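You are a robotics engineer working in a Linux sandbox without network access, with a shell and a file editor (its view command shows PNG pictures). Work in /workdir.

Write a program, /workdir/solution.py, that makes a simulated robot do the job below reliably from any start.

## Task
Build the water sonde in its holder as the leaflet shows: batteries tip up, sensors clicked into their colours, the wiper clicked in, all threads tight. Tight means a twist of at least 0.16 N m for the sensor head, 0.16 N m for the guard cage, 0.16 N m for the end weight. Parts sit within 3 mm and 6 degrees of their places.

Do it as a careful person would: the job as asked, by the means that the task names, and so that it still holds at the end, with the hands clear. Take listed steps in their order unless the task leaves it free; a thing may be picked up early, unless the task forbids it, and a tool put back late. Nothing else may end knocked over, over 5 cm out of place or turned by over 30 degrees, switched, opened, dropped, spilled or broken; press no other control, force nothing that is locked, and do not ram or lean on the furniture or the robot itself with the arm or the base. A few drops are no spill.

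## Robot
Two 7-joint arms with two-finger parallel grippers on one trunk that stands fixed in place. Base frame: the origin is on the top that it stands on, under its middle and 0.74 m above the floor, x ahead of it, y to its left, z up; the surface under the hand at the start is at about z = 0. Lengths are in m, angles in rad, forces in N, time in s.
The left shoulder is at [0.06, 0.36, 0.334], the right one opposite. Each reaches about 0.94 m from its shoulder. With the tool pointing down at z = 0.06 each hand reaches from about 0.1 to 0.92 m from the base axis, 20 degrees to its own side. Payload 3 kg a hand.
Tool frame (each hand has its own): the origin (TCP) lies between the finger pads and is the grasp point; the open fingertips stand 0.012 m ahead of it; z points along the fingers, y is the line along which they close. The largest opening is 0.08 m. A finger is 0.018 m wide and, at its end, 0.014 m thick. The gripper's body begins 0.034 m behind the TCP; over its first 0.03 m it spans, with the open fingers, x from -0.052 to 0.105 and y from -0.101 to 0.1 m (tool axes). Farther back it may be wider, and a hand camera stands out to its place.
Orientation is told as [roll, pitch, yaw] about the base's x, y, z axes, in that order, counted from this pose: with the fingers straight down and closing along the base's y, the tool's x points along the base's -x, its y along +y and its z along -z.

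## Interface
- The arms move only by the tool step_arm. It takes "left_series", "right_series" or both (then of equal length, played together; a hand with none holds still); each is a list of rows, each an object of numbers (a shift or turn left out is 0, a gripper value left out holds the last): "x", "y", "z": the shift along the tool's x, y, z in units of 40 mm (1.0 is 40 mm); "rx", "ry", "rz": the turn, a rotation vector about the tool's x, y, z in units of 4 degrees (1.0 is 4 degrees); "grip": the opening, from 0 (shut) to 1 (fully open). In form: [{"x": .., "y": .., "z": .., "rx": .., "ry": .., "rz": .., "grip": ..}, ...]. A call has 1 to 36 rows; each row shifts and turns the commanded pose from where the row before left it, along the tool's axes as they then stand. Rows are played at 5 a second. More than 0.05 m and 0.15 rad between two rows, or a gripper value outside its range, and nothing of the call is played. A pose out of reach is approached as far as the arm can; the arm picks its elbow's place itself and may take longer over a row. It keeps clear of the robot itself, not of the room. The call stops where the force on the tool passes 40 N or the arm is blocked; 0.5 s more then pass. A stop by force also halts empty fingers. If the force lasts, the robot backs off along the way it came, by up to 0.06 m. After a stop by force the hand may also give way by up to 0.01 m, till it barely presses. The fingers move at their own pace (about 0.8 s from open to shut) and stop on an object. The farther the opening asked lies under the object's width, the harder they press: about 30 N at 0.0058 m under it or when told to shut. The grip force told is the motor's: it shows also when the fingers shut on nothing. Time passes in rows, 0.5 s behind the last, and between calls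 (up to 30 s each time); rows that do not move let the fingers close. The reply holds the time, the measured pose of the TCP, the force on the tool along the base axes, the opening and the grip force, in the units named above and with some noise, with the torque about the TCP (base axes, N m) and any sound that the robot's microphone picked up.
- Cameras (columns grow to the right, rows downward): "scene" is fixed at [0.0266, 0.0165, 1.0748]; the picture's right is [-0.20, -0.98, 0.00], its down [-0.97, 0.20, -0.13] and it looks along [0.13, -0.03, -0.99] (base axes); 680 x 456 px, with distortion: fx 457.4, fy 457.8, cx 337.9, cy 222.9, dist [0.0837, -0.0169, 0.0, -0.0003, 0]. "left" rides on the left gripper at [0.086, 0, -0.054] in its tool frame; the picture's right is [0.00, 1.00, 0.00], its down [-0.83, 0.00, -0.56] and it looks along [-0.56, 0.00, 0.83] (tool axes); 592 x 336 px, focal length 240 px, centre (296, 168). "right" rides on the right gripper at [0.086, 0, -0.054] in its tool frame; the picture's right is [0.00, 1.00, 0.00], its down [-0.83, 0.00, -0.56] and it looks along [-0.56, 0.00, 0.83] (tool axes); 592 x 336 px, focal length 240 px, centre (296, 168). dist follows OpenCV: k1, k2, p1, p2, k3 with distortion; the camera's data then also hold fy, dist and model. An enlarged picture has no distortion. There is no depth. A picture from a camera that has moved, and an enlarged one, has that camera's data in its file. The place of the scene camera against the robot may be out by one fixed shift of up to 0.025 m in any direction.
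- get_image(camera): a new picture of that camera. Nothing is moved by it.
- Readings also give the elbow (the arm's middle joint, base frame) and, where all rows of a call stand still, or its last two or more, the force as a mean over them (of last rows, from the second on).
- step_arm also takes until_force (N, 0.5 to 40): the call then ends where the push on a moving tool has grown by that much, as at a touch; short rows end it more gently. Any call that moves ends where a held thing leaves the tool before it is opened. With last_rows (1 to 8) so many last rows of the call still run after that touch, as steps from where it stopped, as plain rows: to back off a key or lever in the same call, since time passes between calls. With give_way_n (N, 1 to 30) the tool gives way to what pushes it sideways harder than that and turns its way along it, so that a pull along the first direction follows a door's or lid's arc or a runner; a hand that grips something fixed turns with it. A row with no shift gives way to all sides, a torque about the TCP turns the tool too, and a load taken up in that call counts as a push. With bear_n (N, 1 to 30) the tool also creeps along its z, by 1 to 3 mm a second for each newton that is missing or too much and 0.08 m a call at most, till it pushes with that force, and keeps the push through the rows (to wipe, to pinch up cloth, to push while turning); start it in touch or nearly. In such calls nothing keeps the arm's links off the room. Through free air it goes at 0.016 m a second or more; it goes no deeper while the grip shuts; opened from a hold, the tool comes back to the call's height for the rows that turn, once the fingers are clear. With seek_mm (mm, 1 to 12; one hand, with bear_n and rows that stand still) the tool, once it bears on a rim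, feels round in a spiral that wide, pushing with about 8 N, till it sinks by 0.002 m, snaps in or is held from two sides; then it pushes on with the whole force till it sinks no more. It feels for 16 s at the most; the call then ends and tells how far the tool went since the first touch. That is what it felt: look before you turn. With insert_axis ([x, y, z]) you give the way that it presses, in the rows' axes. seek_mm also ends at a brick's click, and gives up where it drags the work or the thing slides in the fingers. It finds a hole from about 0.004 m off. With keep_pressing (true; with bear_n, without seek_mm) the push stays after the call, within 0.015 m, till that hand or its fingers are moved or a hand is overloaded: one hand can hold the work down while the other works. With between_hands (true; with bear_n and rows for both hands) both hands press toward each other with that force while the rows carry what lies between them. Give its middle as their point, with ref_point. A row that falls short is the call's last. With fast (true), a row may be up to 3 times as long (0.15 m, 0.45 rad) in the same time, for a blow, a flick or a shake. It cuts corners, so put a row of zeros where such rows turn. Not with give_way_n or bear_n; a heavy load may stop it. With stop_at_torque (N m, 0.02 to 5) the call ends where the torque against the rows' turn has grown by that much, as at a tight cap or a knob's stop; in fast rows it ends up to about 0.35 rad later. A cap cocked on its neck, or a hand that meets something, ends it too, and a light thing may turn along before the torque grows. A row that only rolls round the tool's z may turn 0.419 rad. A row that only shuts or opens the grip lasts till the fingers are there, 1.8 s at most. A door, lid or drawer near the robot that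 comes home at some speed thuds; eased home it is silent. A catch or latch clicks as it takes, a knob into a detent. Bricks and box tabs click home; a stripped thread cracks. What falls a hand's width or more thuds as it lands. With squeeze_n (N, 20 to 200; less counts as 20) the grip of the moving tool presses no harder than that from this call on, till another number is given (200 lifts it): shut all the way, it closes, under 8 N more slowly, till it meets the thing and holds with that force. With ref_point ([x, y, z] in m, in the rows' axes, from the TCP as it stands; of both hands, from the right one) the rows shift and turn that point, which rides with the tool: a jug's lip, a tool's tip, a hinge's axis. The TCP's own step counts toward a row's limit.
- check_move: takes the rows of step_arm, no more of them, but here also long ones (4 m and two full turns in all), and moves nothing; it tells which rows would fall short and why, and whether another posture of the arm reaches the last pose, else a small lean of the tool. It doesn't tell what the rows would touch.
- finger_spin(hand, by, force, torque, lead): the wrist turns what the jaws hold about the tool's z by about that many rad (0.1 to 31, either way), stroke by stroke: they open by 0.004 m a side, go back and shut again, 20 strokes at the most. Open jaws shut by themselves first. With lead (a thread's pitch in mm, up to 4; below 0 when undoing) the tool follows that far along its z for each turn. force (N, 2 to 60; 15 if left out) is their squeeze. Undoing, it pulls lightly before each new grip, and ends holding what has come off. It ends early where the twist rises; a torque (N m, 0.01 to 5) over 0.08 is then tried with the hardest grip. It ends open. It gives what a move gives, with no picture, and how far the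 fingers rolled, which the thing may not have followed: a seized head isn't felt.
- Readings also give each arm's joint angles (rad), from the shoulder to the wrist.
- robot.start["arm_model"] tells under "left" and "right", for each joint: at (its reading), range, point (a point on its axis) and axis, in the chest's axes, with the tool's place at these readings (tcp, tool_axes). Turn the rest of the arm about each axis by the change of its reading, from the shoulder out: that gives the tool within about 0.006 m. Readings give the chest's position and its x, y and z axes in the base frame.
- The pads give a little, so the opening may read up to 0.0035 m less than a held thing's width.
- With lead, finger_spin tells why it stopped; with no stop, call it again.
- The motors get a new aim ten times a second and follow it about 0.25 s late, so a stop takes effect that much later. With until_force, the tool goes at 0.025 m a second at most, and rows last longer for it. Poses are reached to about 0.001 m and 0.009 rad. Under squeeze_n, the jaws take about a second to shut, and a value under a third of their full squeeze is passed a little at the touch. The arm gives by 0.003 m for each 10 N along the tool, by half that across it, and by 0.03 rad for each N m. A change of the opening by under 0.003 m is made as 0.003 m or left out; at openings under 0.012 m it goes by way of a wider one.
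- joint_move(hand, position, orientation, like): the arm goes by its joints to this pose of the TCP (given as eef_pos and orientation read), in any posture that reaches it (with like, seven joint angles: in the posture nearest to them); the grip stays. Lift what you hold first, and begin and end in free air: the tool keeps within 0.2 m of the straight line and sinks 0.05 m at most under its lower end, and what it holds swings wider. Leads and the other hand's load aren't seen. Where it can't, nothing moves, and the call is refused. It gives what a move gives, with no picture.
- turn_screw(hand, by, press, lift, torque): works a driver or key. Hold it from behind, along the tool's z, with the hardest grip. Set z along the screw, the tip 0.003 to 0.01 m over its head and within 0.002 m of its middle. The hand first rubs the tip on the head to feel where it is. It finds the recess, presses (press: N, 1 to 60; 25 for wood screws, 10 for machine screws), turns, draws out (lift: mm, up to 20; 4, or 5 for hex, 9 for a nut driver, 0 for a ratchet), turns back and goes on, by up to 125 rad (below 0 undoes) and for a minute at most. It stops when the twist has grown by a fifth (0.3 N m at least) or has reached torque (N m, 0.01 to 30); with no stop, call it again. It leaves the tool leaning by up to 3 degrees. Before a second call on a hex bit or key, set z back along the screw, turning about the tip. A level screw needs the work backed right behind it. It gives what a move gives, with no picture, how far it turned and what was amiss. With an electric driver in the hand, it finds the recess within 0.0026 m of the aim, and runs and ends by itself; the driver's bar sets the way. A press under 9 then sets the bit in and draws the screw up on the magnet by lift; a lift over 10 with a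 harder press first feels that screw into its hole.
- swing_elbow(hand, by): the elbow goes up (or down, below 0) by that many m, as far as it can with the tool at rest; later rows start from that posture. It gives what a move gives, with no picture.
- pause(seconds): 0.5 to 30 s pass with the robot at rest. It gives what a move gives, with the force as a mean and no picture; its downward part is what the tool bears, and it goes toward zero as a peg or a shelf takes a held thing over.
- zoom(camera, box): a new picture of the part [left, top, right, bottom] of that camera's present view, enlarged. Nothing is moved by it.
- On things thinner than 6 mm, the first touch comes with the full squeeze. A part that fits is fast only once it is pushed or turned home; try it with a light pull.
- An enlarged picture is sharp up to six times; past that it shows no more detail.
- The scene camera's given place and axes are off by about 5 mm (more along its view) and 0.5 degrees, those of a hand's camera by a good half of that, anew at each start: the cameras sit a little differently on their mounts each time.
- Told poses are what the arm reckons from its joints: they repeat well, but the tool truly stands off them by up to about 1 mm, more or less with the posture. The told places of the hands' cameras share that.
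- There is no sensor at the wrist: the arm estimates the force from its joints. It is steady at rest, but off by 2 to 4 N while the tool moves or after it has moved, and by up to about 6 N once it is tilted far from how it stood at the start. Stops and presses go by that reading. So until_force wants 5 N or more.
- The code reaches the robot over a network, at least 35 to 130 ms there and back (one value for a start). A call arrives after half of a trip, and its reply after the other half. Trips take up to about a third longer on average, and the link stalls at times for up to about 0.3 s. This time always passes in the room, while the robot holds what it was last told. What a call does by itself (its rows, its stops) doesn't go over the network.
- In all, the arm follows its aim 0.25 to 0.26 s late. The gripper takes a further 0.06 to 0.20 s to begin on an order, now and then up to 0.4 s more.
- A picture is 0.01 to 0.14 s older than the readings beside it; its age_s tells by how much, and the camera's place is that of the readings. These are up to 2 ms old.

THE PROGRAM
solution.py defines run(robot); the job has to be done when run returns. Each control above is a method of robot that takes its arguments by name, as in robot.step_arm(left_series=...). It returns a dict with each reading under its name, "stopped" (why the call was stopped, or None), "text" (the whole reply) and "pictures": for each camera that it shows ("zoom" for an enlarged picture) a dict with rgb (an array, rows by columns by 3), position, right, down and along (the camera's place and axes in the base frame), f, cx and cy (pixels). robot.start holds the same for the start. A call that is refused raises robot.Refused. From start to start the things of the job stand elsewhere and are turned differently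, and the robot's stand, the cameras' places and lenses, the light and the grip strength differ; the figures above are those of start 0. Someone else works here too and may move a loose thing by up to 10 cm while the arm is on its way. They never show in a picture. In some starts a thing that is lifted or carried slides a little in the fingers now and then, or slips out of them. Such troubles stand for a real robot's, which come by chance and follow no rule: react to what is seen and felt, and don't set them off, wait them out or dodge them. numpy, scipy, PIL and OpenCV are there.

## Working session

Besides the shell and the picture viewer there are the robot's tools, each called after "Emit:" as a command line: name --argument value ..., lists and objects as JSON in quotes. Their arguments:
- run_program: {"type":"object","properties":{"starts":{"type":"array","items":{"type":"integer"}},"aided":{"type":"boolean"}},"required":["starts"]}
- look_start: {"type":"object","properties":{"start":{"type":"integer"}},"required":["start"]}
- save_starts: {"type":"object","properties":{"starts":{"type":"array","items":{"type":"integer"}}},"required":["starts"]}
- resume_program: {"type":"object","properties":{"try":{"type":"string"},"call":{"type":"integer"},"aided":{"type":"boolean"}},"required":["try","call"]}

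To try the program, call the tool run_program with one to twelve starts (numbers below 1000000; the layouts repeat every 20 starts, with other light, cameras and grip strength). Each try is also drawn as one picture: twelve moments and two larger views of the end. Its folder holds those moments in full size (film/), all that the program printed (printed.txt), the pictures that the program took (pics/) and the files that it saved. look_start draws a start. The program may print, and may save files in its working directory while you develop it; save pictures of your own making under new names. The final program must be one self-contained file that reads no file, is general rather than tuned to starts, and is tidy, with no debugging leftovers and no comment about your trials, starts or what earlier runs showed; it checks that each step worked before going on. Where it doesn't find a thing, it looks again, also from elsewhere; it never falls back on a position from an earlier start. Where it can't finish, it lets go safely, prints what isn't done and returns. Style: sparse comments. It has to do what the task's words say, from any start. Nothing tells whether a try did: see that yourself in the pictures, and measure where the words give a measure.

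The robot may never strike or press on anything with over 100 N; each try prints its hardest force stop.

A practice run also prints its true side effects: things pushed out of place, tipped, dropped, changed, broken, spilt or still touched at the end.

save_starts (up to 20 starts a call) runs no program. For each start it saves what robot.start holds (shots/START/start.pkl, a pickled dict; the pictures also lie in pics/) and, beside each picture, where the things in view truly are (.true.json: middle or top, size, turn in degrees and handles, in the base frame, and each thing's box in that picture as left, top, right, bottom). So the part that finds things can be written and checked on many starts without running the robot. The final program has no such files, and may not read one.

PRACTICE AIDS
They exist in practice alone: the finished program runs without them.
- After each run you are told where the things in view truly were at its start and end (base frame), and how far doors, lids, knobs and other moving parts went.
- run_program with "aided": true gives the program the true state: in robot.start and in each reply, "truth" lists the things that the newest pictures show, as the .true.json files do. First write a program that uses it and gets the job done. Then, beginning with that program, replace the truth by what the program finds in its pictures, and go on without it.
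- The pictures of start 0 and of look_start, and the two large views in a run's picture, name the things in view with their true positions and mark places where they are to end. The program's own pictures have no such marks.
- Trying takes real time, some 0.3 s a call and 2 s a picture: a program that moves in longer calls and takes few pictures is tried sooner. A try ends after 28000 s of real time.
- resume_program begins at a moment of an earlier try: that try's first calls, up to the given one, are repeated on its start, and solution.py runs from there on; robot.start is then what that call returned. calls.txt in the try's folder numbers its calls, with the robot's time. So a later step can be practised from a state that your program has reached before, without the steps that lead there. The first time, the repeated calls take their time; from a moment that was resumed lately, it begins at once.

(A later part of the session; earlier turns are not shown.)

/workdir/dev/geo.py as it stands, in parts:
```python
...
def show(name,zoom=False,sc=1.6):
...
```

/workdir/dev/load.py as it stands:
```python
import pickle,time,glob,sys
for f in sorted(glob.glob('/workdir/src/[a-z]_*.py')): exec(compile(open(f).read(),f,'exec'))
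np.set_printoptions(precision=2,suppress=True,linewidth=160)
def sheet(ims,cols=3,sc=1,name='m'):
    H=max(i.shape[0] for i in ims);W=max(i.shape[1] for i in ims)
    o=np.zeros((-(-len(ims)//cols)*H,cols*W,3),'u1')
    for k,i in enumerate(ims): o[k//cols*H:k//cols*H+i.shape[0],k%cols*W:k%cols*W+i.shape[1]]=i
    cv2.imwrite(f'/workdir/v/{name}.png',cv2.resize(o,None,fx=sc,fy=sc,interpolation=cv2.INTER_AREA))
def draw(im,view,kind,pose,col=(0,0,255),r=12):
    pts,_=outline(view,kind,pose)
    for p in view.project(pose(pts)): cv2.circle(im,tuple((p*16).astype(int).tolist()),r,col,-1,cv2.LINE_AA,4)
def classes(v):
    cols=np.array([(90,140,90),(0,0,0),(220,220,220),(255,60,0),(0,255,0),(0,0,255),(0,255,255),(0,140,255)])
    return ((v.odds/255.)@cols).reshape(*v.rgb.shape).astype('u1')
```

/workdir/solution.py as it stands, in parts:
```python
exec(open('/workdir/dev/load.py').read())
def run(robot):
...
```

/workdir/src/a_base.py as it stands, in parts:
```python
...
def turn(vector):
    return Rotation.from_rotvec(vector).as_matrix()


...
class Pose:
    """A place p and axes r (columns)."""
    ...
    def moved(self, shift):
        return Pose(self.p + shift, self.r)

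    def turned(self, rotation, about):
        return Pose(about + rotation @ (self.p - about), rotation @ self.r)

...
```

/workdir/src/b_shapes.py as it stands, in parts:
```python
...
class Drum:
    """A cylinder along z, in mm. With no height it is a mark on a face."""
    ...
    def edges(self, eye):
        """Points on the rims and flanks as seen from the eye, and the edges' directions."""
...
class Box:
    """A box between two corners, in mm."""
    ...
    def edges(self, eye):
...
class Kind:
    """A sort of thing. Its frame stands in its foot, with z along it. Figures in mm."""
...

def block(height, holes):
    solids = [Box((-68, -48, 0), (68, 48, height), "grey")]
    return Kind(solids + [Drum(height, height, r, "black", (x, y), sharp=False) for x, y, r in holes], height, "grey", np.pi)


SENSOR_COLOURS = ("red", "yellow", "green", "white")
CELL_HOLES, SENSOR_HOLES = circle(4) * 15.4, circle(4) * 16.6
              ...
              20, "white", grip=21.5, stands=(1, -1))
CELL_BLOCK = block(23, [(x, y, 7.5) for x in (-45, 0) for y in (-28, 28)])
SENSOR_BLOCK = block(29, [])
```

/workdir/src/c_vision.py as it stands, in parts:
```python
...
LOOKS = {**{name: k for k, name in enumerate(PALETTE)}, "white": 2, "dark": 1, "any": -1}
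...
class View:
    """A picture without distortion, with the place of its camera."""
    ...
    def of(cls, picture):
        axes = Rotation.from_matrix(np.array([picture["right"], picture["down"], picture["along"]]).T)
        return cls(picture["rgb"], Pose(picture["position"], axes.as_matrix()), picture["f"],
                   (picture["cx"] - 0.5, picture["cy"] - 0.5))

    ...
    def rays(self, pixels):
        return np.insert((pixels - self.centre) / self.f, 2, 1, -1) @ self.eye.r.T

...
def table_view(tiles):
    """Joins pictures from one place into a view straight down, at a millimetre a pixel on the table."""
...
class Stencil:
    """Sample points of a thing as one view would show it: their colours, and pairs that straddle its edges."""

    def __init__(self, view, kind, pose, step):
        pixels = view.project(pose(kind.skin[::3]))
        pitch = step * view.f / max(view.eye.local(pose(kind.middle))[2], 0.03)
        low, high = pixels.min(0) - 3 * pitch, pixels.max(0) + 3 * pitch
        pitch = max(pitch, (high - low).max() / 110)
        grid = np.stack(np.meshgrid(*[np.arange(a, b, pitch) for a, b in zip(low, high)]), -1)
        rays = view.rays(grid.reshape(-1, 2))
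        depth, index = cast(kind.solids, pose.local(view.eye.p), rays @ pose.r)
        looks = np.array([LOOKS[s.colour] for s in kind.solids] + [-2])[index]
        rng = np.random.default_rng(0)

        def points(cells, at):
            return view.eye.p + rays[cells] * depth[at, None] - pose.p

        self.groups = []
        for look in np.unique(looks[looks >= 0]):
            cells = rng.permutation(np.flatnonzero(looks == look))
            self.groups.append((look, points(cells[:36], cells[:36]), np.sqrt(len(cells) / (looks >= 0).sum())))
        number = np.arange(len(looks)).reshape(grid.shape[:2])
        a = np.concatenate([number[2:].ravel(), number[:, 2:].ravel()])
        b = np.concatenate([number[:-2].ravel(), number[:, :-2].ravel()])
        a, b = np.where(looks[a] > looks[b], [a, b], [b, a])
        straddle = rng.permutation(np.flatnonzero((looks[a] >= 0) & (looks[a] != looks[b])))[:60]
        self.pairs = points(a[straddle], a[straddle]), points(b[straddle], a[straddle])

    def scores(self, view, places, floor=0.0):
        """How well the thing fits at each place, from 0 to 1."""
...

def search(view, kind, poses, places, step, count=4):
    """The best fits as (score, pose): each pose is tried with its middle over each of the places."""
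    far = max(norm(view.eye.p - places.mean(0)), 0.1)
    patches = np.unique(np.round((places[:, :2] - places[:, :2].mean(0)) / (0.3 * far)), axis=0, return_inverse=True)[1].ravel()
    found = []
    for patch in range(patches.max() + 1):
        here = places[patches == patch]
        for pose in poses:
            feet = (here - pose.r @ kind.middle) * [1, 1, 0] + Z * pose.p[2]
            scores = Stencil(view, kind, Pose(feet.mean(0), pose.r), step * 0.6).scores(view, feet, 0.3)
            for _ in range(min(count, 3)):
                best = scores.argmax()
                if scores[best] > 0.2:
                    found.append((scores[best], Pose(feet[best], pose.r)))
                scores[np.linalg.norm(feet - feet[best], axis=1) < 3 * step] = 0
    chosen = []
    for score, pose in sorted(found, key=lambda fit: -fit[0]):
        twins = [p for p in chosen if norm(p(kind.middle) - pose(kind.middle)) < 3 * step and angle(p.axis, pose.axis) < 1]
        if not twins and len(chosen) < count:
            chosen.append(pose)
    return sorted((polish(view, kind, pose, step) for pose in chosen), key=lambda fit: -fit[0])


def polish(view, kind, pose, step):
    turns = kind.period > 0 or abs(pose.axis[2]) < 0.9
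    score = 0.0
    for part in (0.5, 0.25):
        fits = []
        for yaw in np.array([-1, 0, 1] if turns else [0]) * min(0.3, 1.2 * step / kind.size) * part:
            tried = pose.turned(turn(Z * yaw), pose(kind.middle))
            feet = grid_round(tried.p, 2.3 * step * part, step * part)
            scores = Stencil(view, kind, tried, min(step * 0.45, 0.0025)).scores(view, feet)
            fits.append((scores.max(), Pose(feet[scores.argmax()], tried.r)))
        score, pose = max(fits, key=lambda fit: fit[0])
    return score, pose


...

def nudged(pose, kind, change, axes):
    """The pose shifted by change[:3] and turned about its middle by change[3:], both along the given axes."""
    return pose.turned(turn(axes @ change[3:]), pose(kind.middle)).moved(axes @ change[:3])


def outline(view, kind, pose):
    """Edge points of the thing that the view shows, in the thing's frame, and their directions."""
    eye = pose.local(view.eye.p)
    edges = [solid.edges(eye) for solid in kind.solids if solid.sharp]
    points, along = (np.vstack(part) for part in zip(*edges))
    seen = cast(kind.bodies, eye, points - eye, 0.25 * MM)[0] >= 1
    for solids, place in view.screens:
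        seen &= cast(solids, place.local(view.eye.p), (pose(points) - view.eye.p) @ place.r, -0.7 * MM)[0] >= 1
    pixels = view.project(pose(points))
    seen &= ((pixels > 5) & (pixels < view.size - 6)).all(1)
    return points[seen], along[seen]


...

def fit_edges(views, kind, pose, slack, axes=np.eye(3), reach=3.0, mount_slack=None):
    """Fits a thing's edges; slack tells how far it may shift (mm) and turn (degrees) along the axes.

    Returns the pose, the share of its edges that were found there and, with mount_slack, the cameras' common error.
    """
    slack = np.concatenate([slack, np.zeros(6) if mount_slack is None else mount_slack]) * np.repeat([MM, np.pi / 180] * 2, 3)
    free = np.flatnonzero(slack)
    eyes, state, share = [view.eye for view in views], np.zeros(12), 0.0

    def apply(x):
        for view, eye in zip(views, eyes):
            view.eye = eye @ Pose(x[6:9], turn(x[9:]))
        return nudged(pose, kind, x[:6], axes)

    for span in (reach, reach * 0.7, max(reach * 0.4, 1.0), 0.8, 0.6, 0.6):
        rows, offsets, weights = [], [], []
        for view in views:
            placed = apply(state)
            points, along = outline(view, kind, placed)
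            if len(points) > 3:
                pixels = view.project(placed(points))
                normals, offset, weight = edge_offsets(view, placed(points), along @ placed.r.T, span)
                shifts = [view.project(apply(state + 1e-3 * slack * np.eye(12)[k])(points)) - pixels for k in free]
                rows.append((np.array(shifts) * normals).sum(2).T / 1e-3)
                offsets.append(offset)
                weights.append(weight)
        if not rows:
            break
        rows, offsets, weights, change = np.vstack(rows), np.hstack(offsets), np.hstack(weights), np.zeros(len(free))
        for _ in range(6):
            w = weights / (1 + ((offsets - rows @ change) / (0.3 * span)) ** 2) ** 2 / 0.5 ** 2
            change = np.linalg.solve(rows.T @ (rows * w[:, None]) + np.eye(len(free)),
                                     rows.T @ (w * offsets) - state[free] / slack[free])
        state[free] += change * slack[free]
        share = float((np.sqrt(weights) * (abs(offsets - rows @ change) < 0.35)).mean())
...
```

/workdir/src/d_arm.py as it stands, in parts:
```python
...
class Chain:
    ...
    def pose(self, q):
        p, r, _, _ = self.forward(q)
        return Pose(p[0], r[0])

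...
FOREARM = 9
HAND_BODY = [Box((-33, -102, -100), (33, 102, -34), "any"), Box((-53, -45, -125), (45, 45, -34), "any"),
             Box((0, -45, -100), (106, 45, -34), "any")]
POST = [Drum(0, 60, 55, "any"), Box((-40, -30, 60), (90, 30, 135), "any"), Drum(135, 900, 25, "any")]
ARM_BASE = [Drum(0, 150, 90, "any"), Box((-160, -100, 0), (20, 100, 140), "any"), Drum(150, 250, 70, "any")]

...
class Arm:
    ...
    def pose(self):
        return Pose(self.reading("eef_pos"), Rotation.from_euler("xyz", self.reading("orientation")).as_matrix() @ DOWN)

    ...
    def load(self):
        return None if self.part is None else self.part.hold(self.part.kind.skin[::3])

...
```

View /workdir/v/m.png

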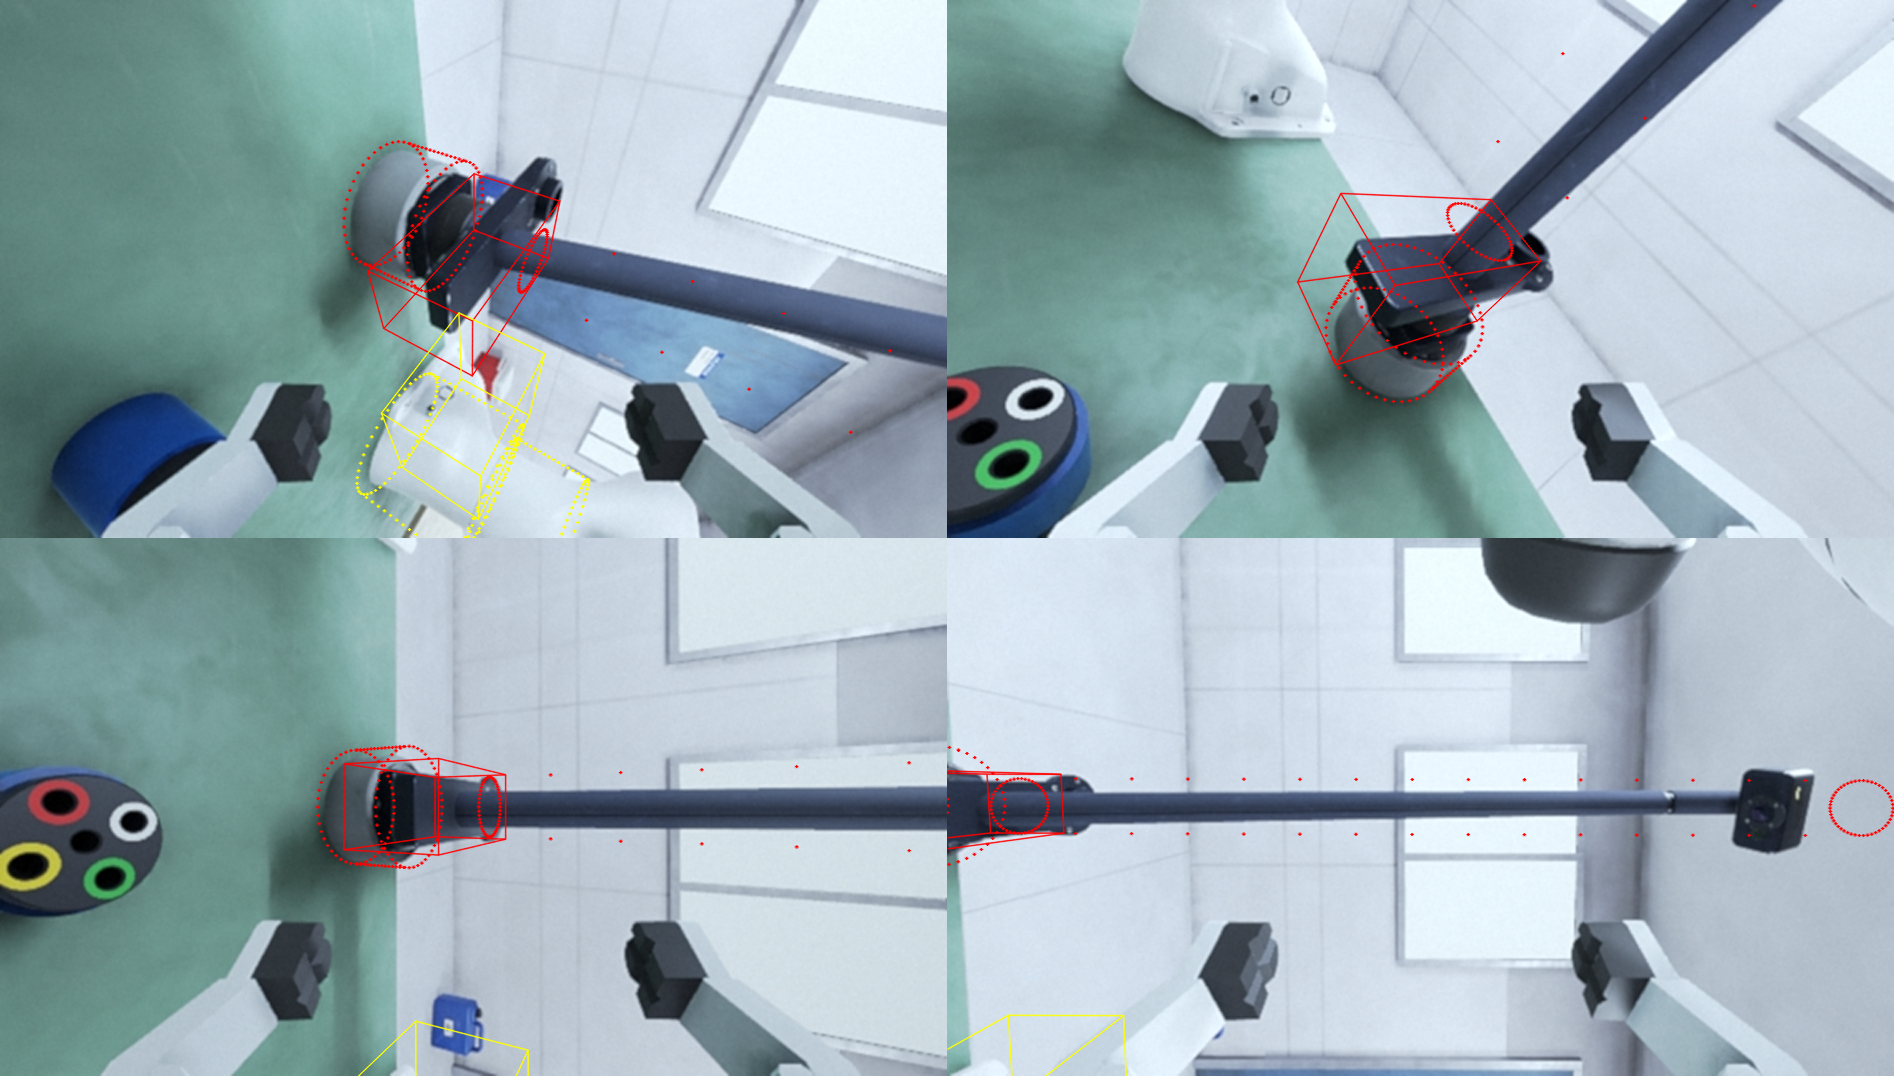

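```bash
cd /workdir && sed -i 's/^POST = .*/POST = [Drum(0, 45, 51, "any"), Drum(45, 90, 42, "any"), Box((-90, -30, 88), (82, 30, 110), "any"),\n        Drum(110, 780, 15, "any"), Box((-20, -50, 690), (50, 50, 780), "any")]/' src/d_arm.py && python - <<'E'
import sys; sys.argv=['x']
exec(open('dev/geo.py').read().split("if __name__")[0])
sheet([show('post_side',True),show('post_side2',True),show('post_front',True),show('base')],2)
sheet([show('hand%d'%k) for k in range(4) if show('hand%d'%k) is not None],2,name='n')
E
```

```text
(no output)
```

View /workdir/v/m.png

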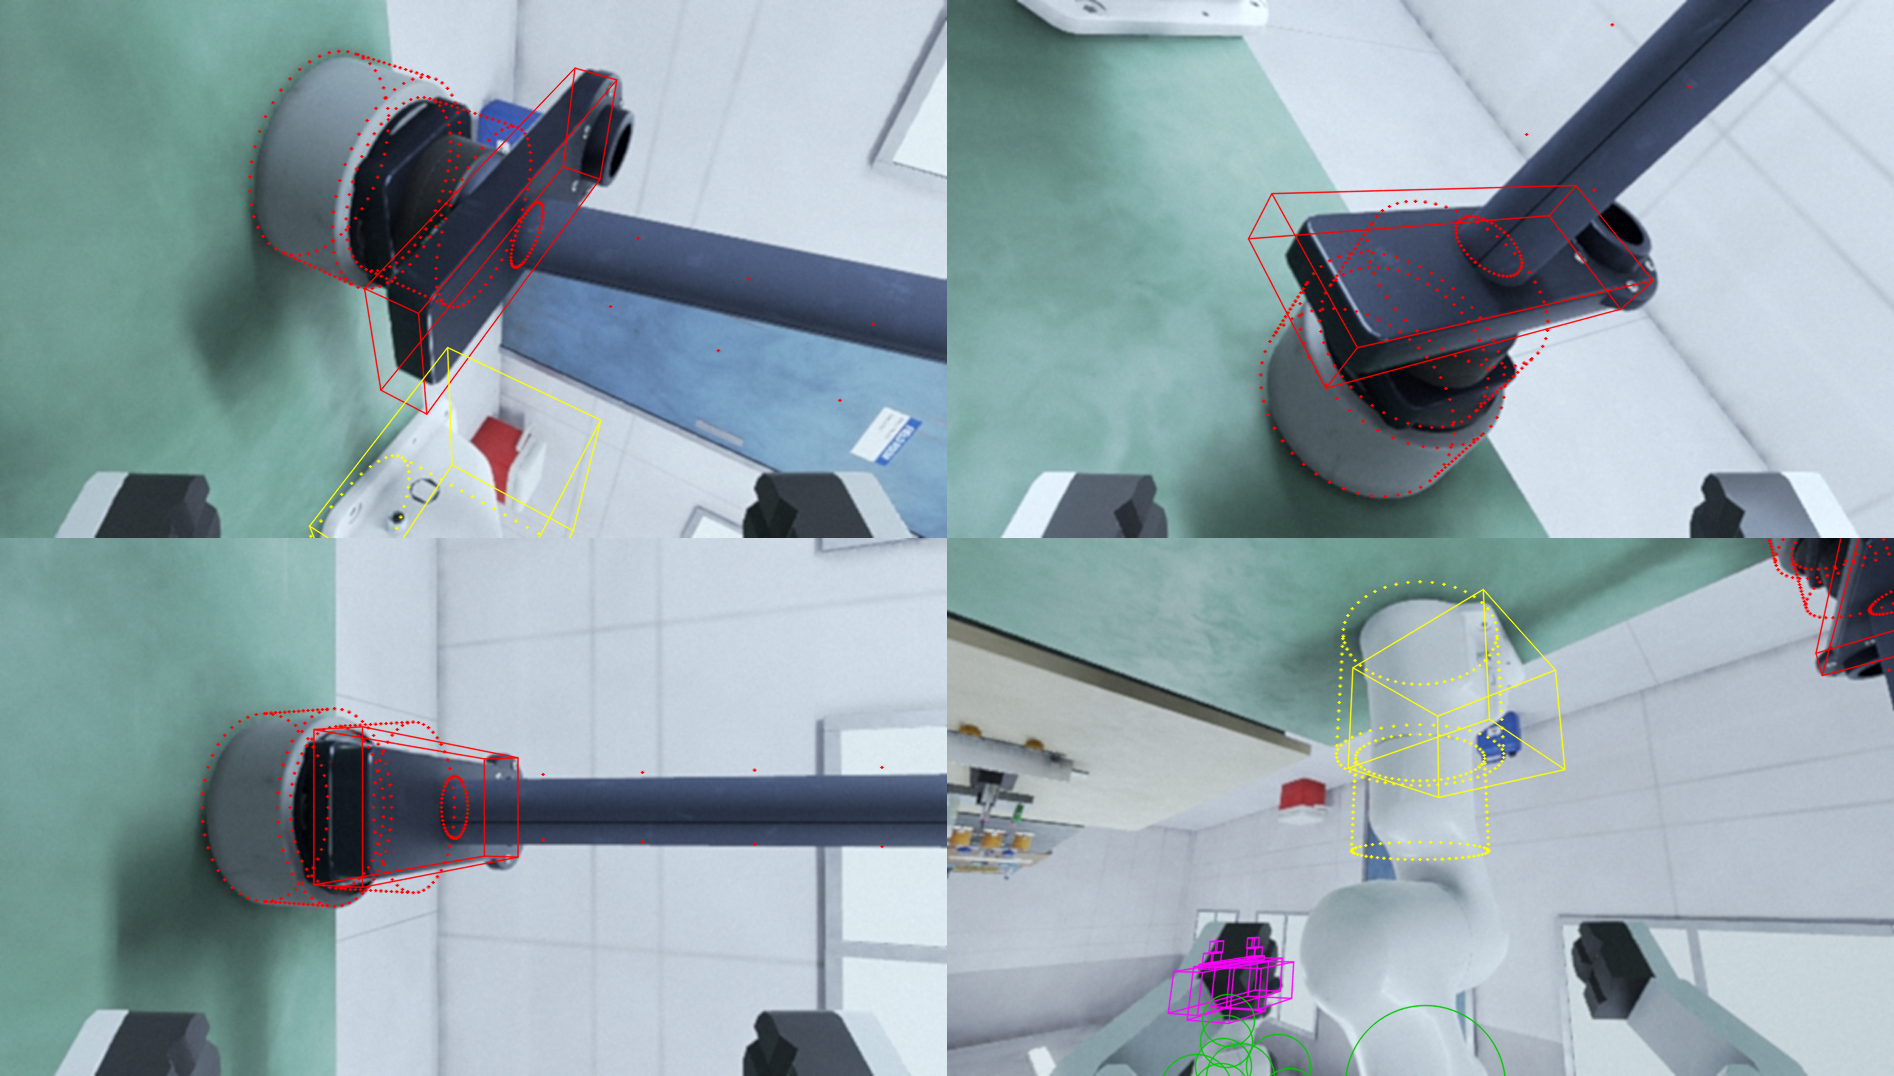

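View /workdir/v/n.png

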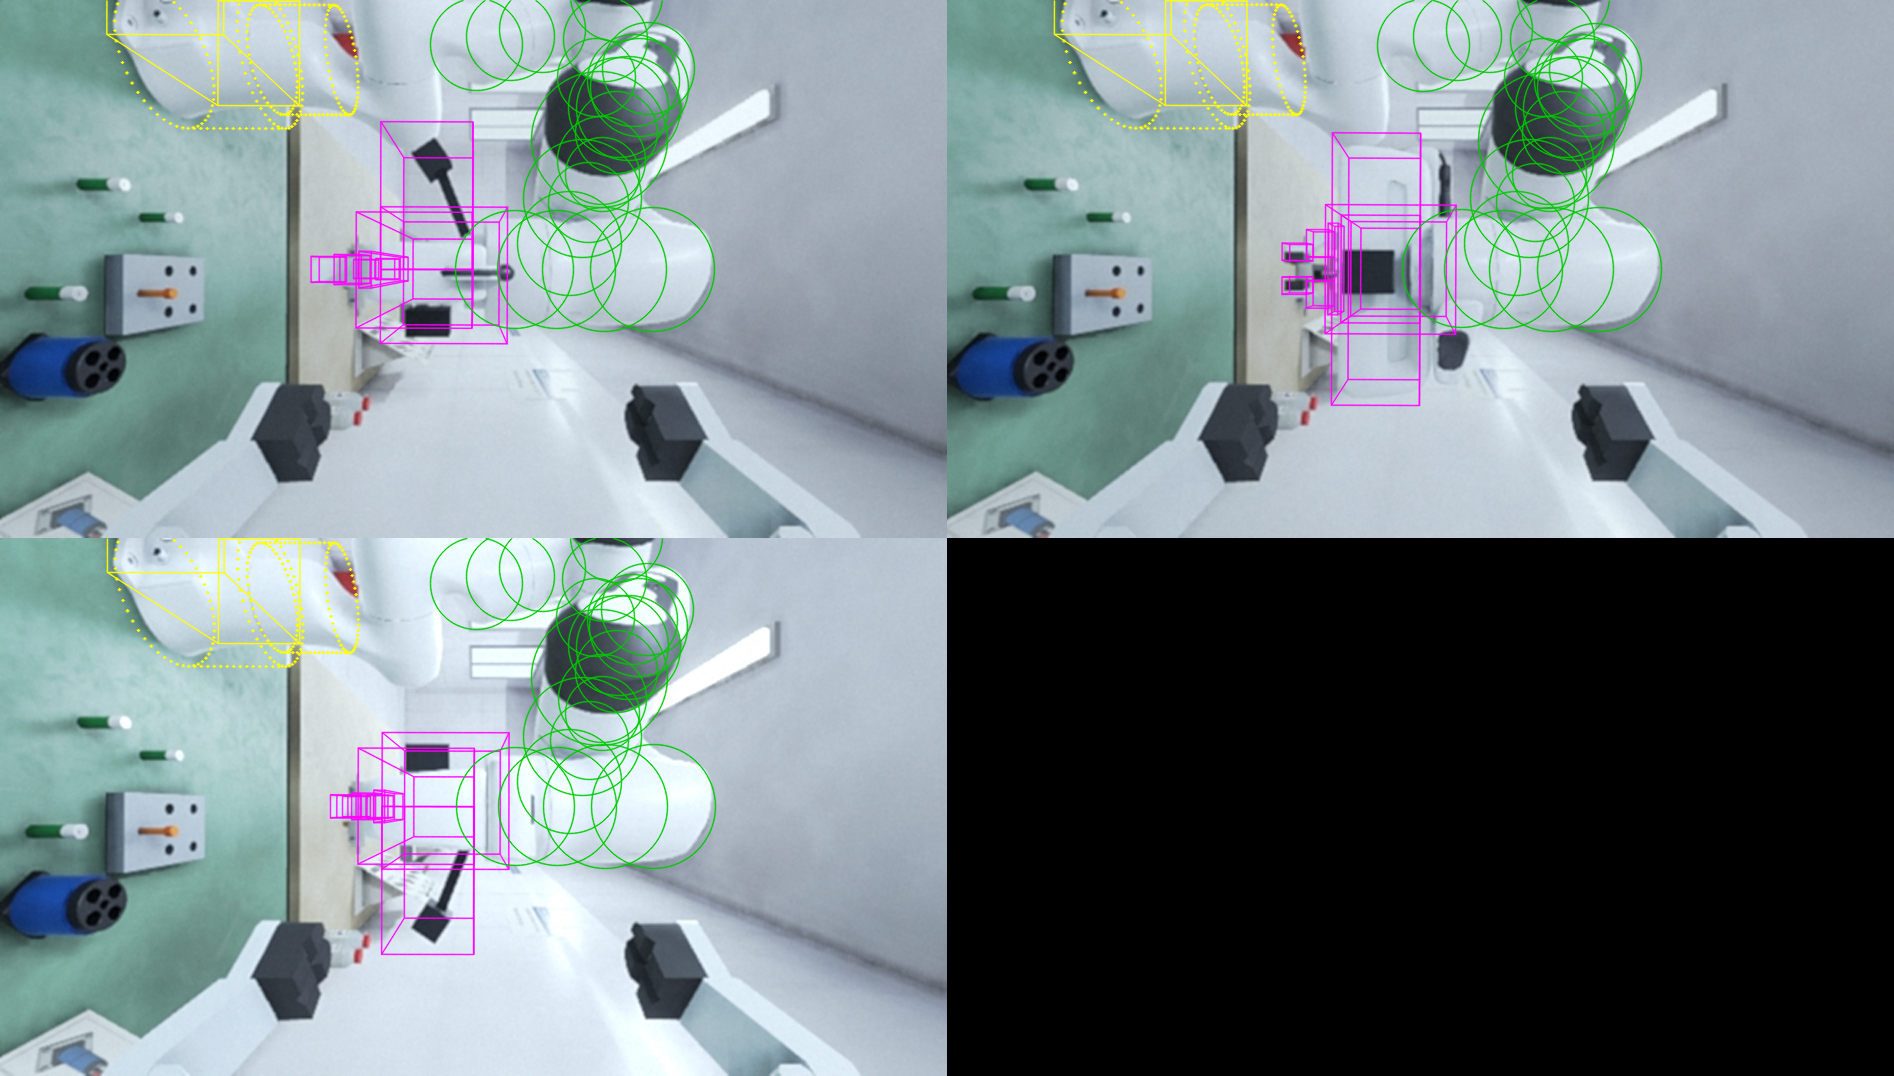

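```bash
cd /workdir && python - <<'E'
import sys; sys.argv=['x']
exec(open('dev/geo.py').read().split("if __name__")[0])
print([o[0] for o in out])
BALL_RADII=BALL_RADII*0
ims=[show(o[0],True) for o in out if o[0].startswith('hand')]
raw=[o[2]['rgb'][...,::-1] for o in out if o[0]=='hand2']
ims.append(cv2.resize(raw[0],None,fx=1.6,fy=1.6))
sheet(ims,2)
E
```

```text
['post_side', 'post_side2', 'post_front', 'post_high', 'base', 'hand0', 'hand2', 'hand3']
```

View /workdir/v/m.png

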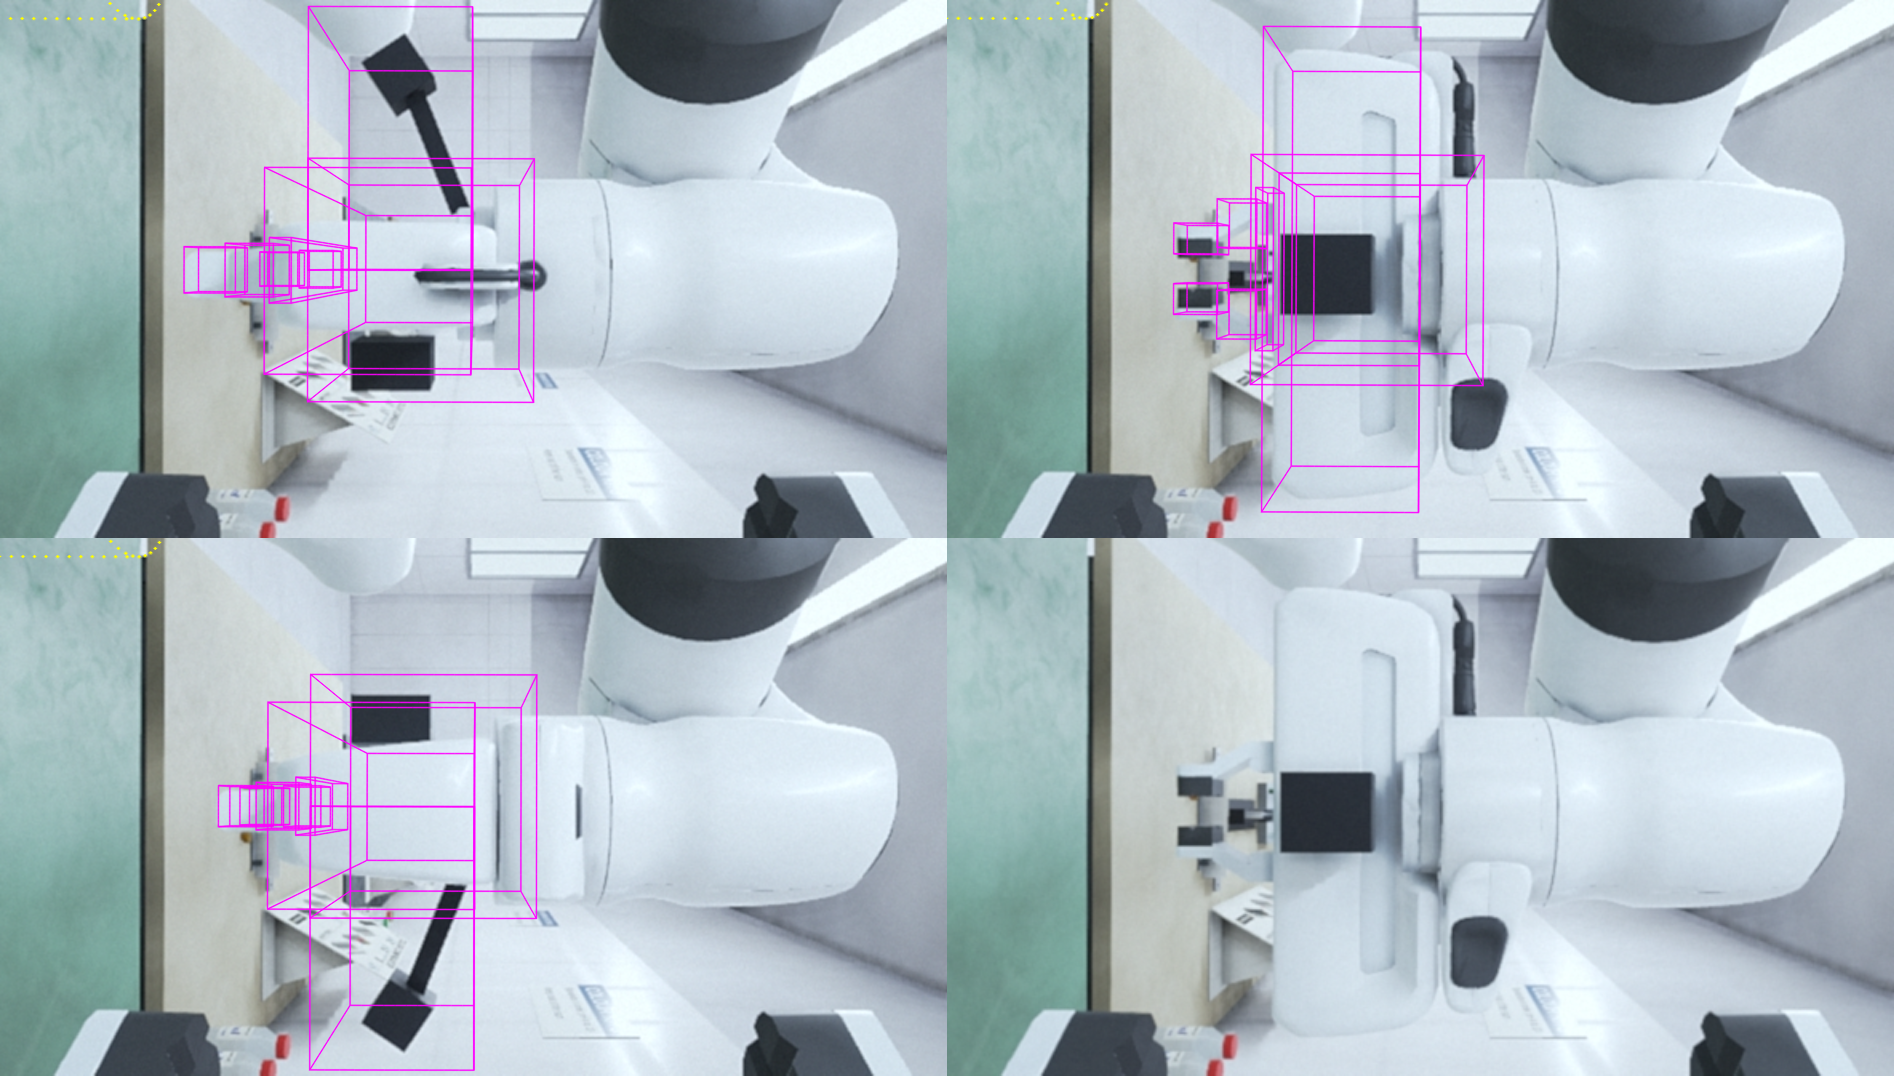

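```bash
cd /workdir && python - <<'E'
import re
s=open('src/d_arm.py').read()
a=s.index("HAND_BODY = ["); b=s.index("ARM_BASE = ")
s=s[:a]+'''HAND_BODY = [Box((-32, -102, -150), (32, 102, -34), "any"), Box((-53, -22, -80), (0, 22, -34), "any"),
             Box((0, -25, -110), (106, 25, -34), "any")]
POST = [Drum(0, 45, 51, "any"), Drum(45, 90, 42, "any"), Box((-90, -29, 88), (77, 29, 110), "any"),
        Drum(110, 780, 15, "any"), Box((-20, -50, 690), (50, 50, 780), "any")]
'''+s[b:]
s=s.replace('ARM_BASE = [Drum(0, 150, 90, "any"), Box((-160, -100, 0), (20, 100, 140), "any"), Drum(150, 250, 70, "any")]','ARM_BASE = [Drum(0, 150, 78, "any"), Box((-160, -100, 0), (0, 100, 140), "any"), Drum(150, 250, 70, "any")]')
open('src/d_arm.py','w').write(s)
s=open('src/b_shapes.py').read()
a=s.index("def block("); b=s.index("SENSOR_COLOURS =")
s=s[:a]+s[b:]
a=s.index("CELL_BLOCK =")
s=s[:a]+'''BLOCKS = [Kind([Box((-68, -48, 0), (68, 48, height), "grey")], height, "grey", np.pi) for height in (23, 29)]
BLOCK_HOLES = np.array([(x, y, 5) for x in (-45, 0, 45) for y in (-28, 0, 28)]) * MM
LEAFLET = Kind([Box((0, -210, 0), (2, 210, 282), "white")], 282, "white", 2 * np.pi)
LEAFLET_LEAN = np.radians(20)
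'''
open('src/b_shapes.py','w').write(s)
exec(open('dev/load.py').read())
d=pickle.load(open('data/20.pkl','rb'))
print(d.keys(), type(d['tiles'][0]), [k for k in (d['tiles'][0].keys() if isinstance(d['tiles'][0],dict) else [])])
t=d['tiles'][4]; print(type(t), len(t))
E
sed -n 1,40p runs/018_start20/solution.py
```

```text
dict_keys(['start', 'tiles', 'hand', 'full', 'last']) <class 'dict'> ['position', 'right', 'down', 'along', 'f', 'cx', 'cy', 'age_s', 'rgb', 'truth']
<class 'dict'> 10
exec(open('/workdir/dev/lib1.py').read())
import time
def run(robot):
    b=C(robot); t0=time.time()
    out={'start':{k:v for k,v in robot.start.items() if k!='pictures'},'tiles':[],'hand':[]}
    def keep(r,key):
        p=r['pictures'][key]; d={k:p[k] for k in p}; d['truth']=r.get('truth'); return d
    rows={}
    for k in HANDS:
        rows[k+'_series']=[{'z':-(0.4-b.meas(k)[0][2])/4/0.04}]*4
    b.call('step_arm',**rows)
    PARK=[-1.7,-0.05,0,2.0,0,1.15,-0.5]
    for k in HANDS: b.jm(k,PARK)
    out['full']=keep(b.call('get_image',camera='scene'),'scene'); out['last']={k:v for k,v in b.last.items() if k!='pictures'}
    t1=time.time()
    for i in range(3):
        for j in range(3):
            box=[max(0,i*227-6),max(0,j*152-4),min(680,i*227+233),min(456,j*152+156)]
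            out['tiles'].append(keep(b.call('zoom',camera='scene',box=box),'zoom'))
    t2=time.time()
    for k,sg in (('left',1),('right',-1)):
        b.jm(k,[0,-0.2,0,2.1,0,1.25,0])
        for P in ([.45,sg*.33,.33],[.42,sg*.05,.33]):
            b.go(k,[(P,down(0))],quiet=1,still=1)
            out['hand'].append(keep(b.call('zoom',camera=k,box=[148,84,444,252]),'zoom'))
            out['hand'].append(keep(b.call('get_image',camera=k),k))
        if k=='left': b.jm(k,PARK)
    pickle.dump(out,open('data.pkl','wb'))
    print(round(t1-t0),round(t2-t1),round(time.time()-t2),time.strftime('%H:%M:%S'))
```

```bash
cd /workdir && python - <<'E'
s=open('src/c_vision.py').read()
s=s.replace('''    """Sample points of a thing as one view would show it: their colours, and pairs that straddle its edges."""

    def __init__(self, view, kind, pose, step):''','''    """Sample points of a thing as one view would show it: their colours, and pairs that straddle its edges.

    What lies under the height cut is taken as hidden.
    """

    def __init__(self, view, kind, pose, step, cut):''')
s=s.replace('''        looks = np.array([LOOKS[s.colour] for s in kind.solids] + [-2])[index]
''','''        index[view.eye.p[2] + rays[:, 2] * depth < cut] = -1
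        looks = np.array([LOOKS[s.colour] for s in kind.solids] + [-2])[index]
''')
s=s.replace("def search(view, kind, poses, places, step, count=4):","def search(view, kind, poses, places, step, cut=-1.0, count=3):")
s=s.replace("step * 0.6).scores(view, feet, 0.3)","step * 0.6, cut).scores(view, feet, 0.3)")
s=s.replace("polish(view, kind, pose, step) for pose in chosen","polish(view, kind, pose, step, cut) for pose in chosen")
s=s.replace("def polish(view, kind, pose, step):","def polish(view, kind, pose, step, cut):")
s=s.replace("min(step * 0.45, 0.0025)).scores","min(step * 0.45, 0.0025), cut).scores")
a=s.index("def nudged("); b=s.index("def outline(")
s=s[:a]+s[b:]
s=s.replace('''def fit_edges(views, kind, pose, slack, axes=np.eye(3), reach=3.0, mount_slack=None):
    """Fits a thing's edges; slack tells how far it may shift (mm) and turn (degrees) along the axes.
''','''def fit_edges(views, kind, pose, slack, frame=None, reach=3.0, mount_slack=None):
    """Fits a thing's edges; slack tells how far it may shift (mm) and turn (degrees) along the frame's axes.
''')
s=s.replace('''    eyes, state, share = [view.eye for view in views], np.zeros(12), 0.0
''','''    eyes, state, share = [view.eye for view in views], np.zeros(12), 0.0
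    frame = frame or Pose(pose(kind.middle))
''')
s=s.replace("return nudged(pose, kind, x[:6], axes)","return pose.turned(turn(frame.r @ x[3:6]), frame.p).moved(frame.r @ x[:3])")
s=s.replace("weights.append(weight)\n","weights.append(weight)\n")
open('src/c_vision.py','w').write(s)
E
cat > dev/t2.py <<'E'
exec(open('dev/load.py').read())
def truth(d):
    out={}
    for t in d['tiles']:
        for x in t['truth']: out[(x['name'],tuple(np.round(x.get('middle',x.get('top')),3)))]=x
    return list(out.values())
d=pickle.load(open('data/20.pkl','rb'))
print(d['tiles'][4]['truth'][:2])
print([(x['name']) for x in truth(d)])
v=table_view([View.of(t) for t in d['tiles']])
cv2.imwrite('v/m.png',v.rgb[...,::-1])
E
python dev/t2.py
```

```text
[{'name': 'battery housing', 'centre': [0.11, 0.22, 0.037], 'size': [0.058, 0.058, 0.074], 'yaw': -62.0, 'tilt': 0, 'foot_top_z': [0.0, 0.074]}, {'name': 'green battery', 'centre': [0.226, 0.195, 0.025], 'size': [0.014, 0.014, 0.05], 'yaw': -17.0, 'tilt': 0, 'foot_top_z': [0.0, 0.05]}]Traceback (most recent call last):
  File "/workdir/dev/t2.py", line 9, in <module>
    print([(x['name']) for x in truth(d)])
                                ~~~~~^^^
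  File "/workdir/dev/t2.py", line 5, in truth
    for x in t['truth']: out[(x['name'],tuple(np.round(x.get('middle',x.get('top')),3)))]=x
                                              ~~~~~~~~^^^^^^^^^^^^^^^^^^^^^^^^^^^^^^^^
    return _wrapfunc(a, 'round', decimals=decimals, out=out)
    return _wrapit(obj, method, *args, **kwds)
    result = getattr(arr, method)(*args, **kwds)
TypeError: unsupported operand type(s) for *: 'NoneType' and 'float'
```

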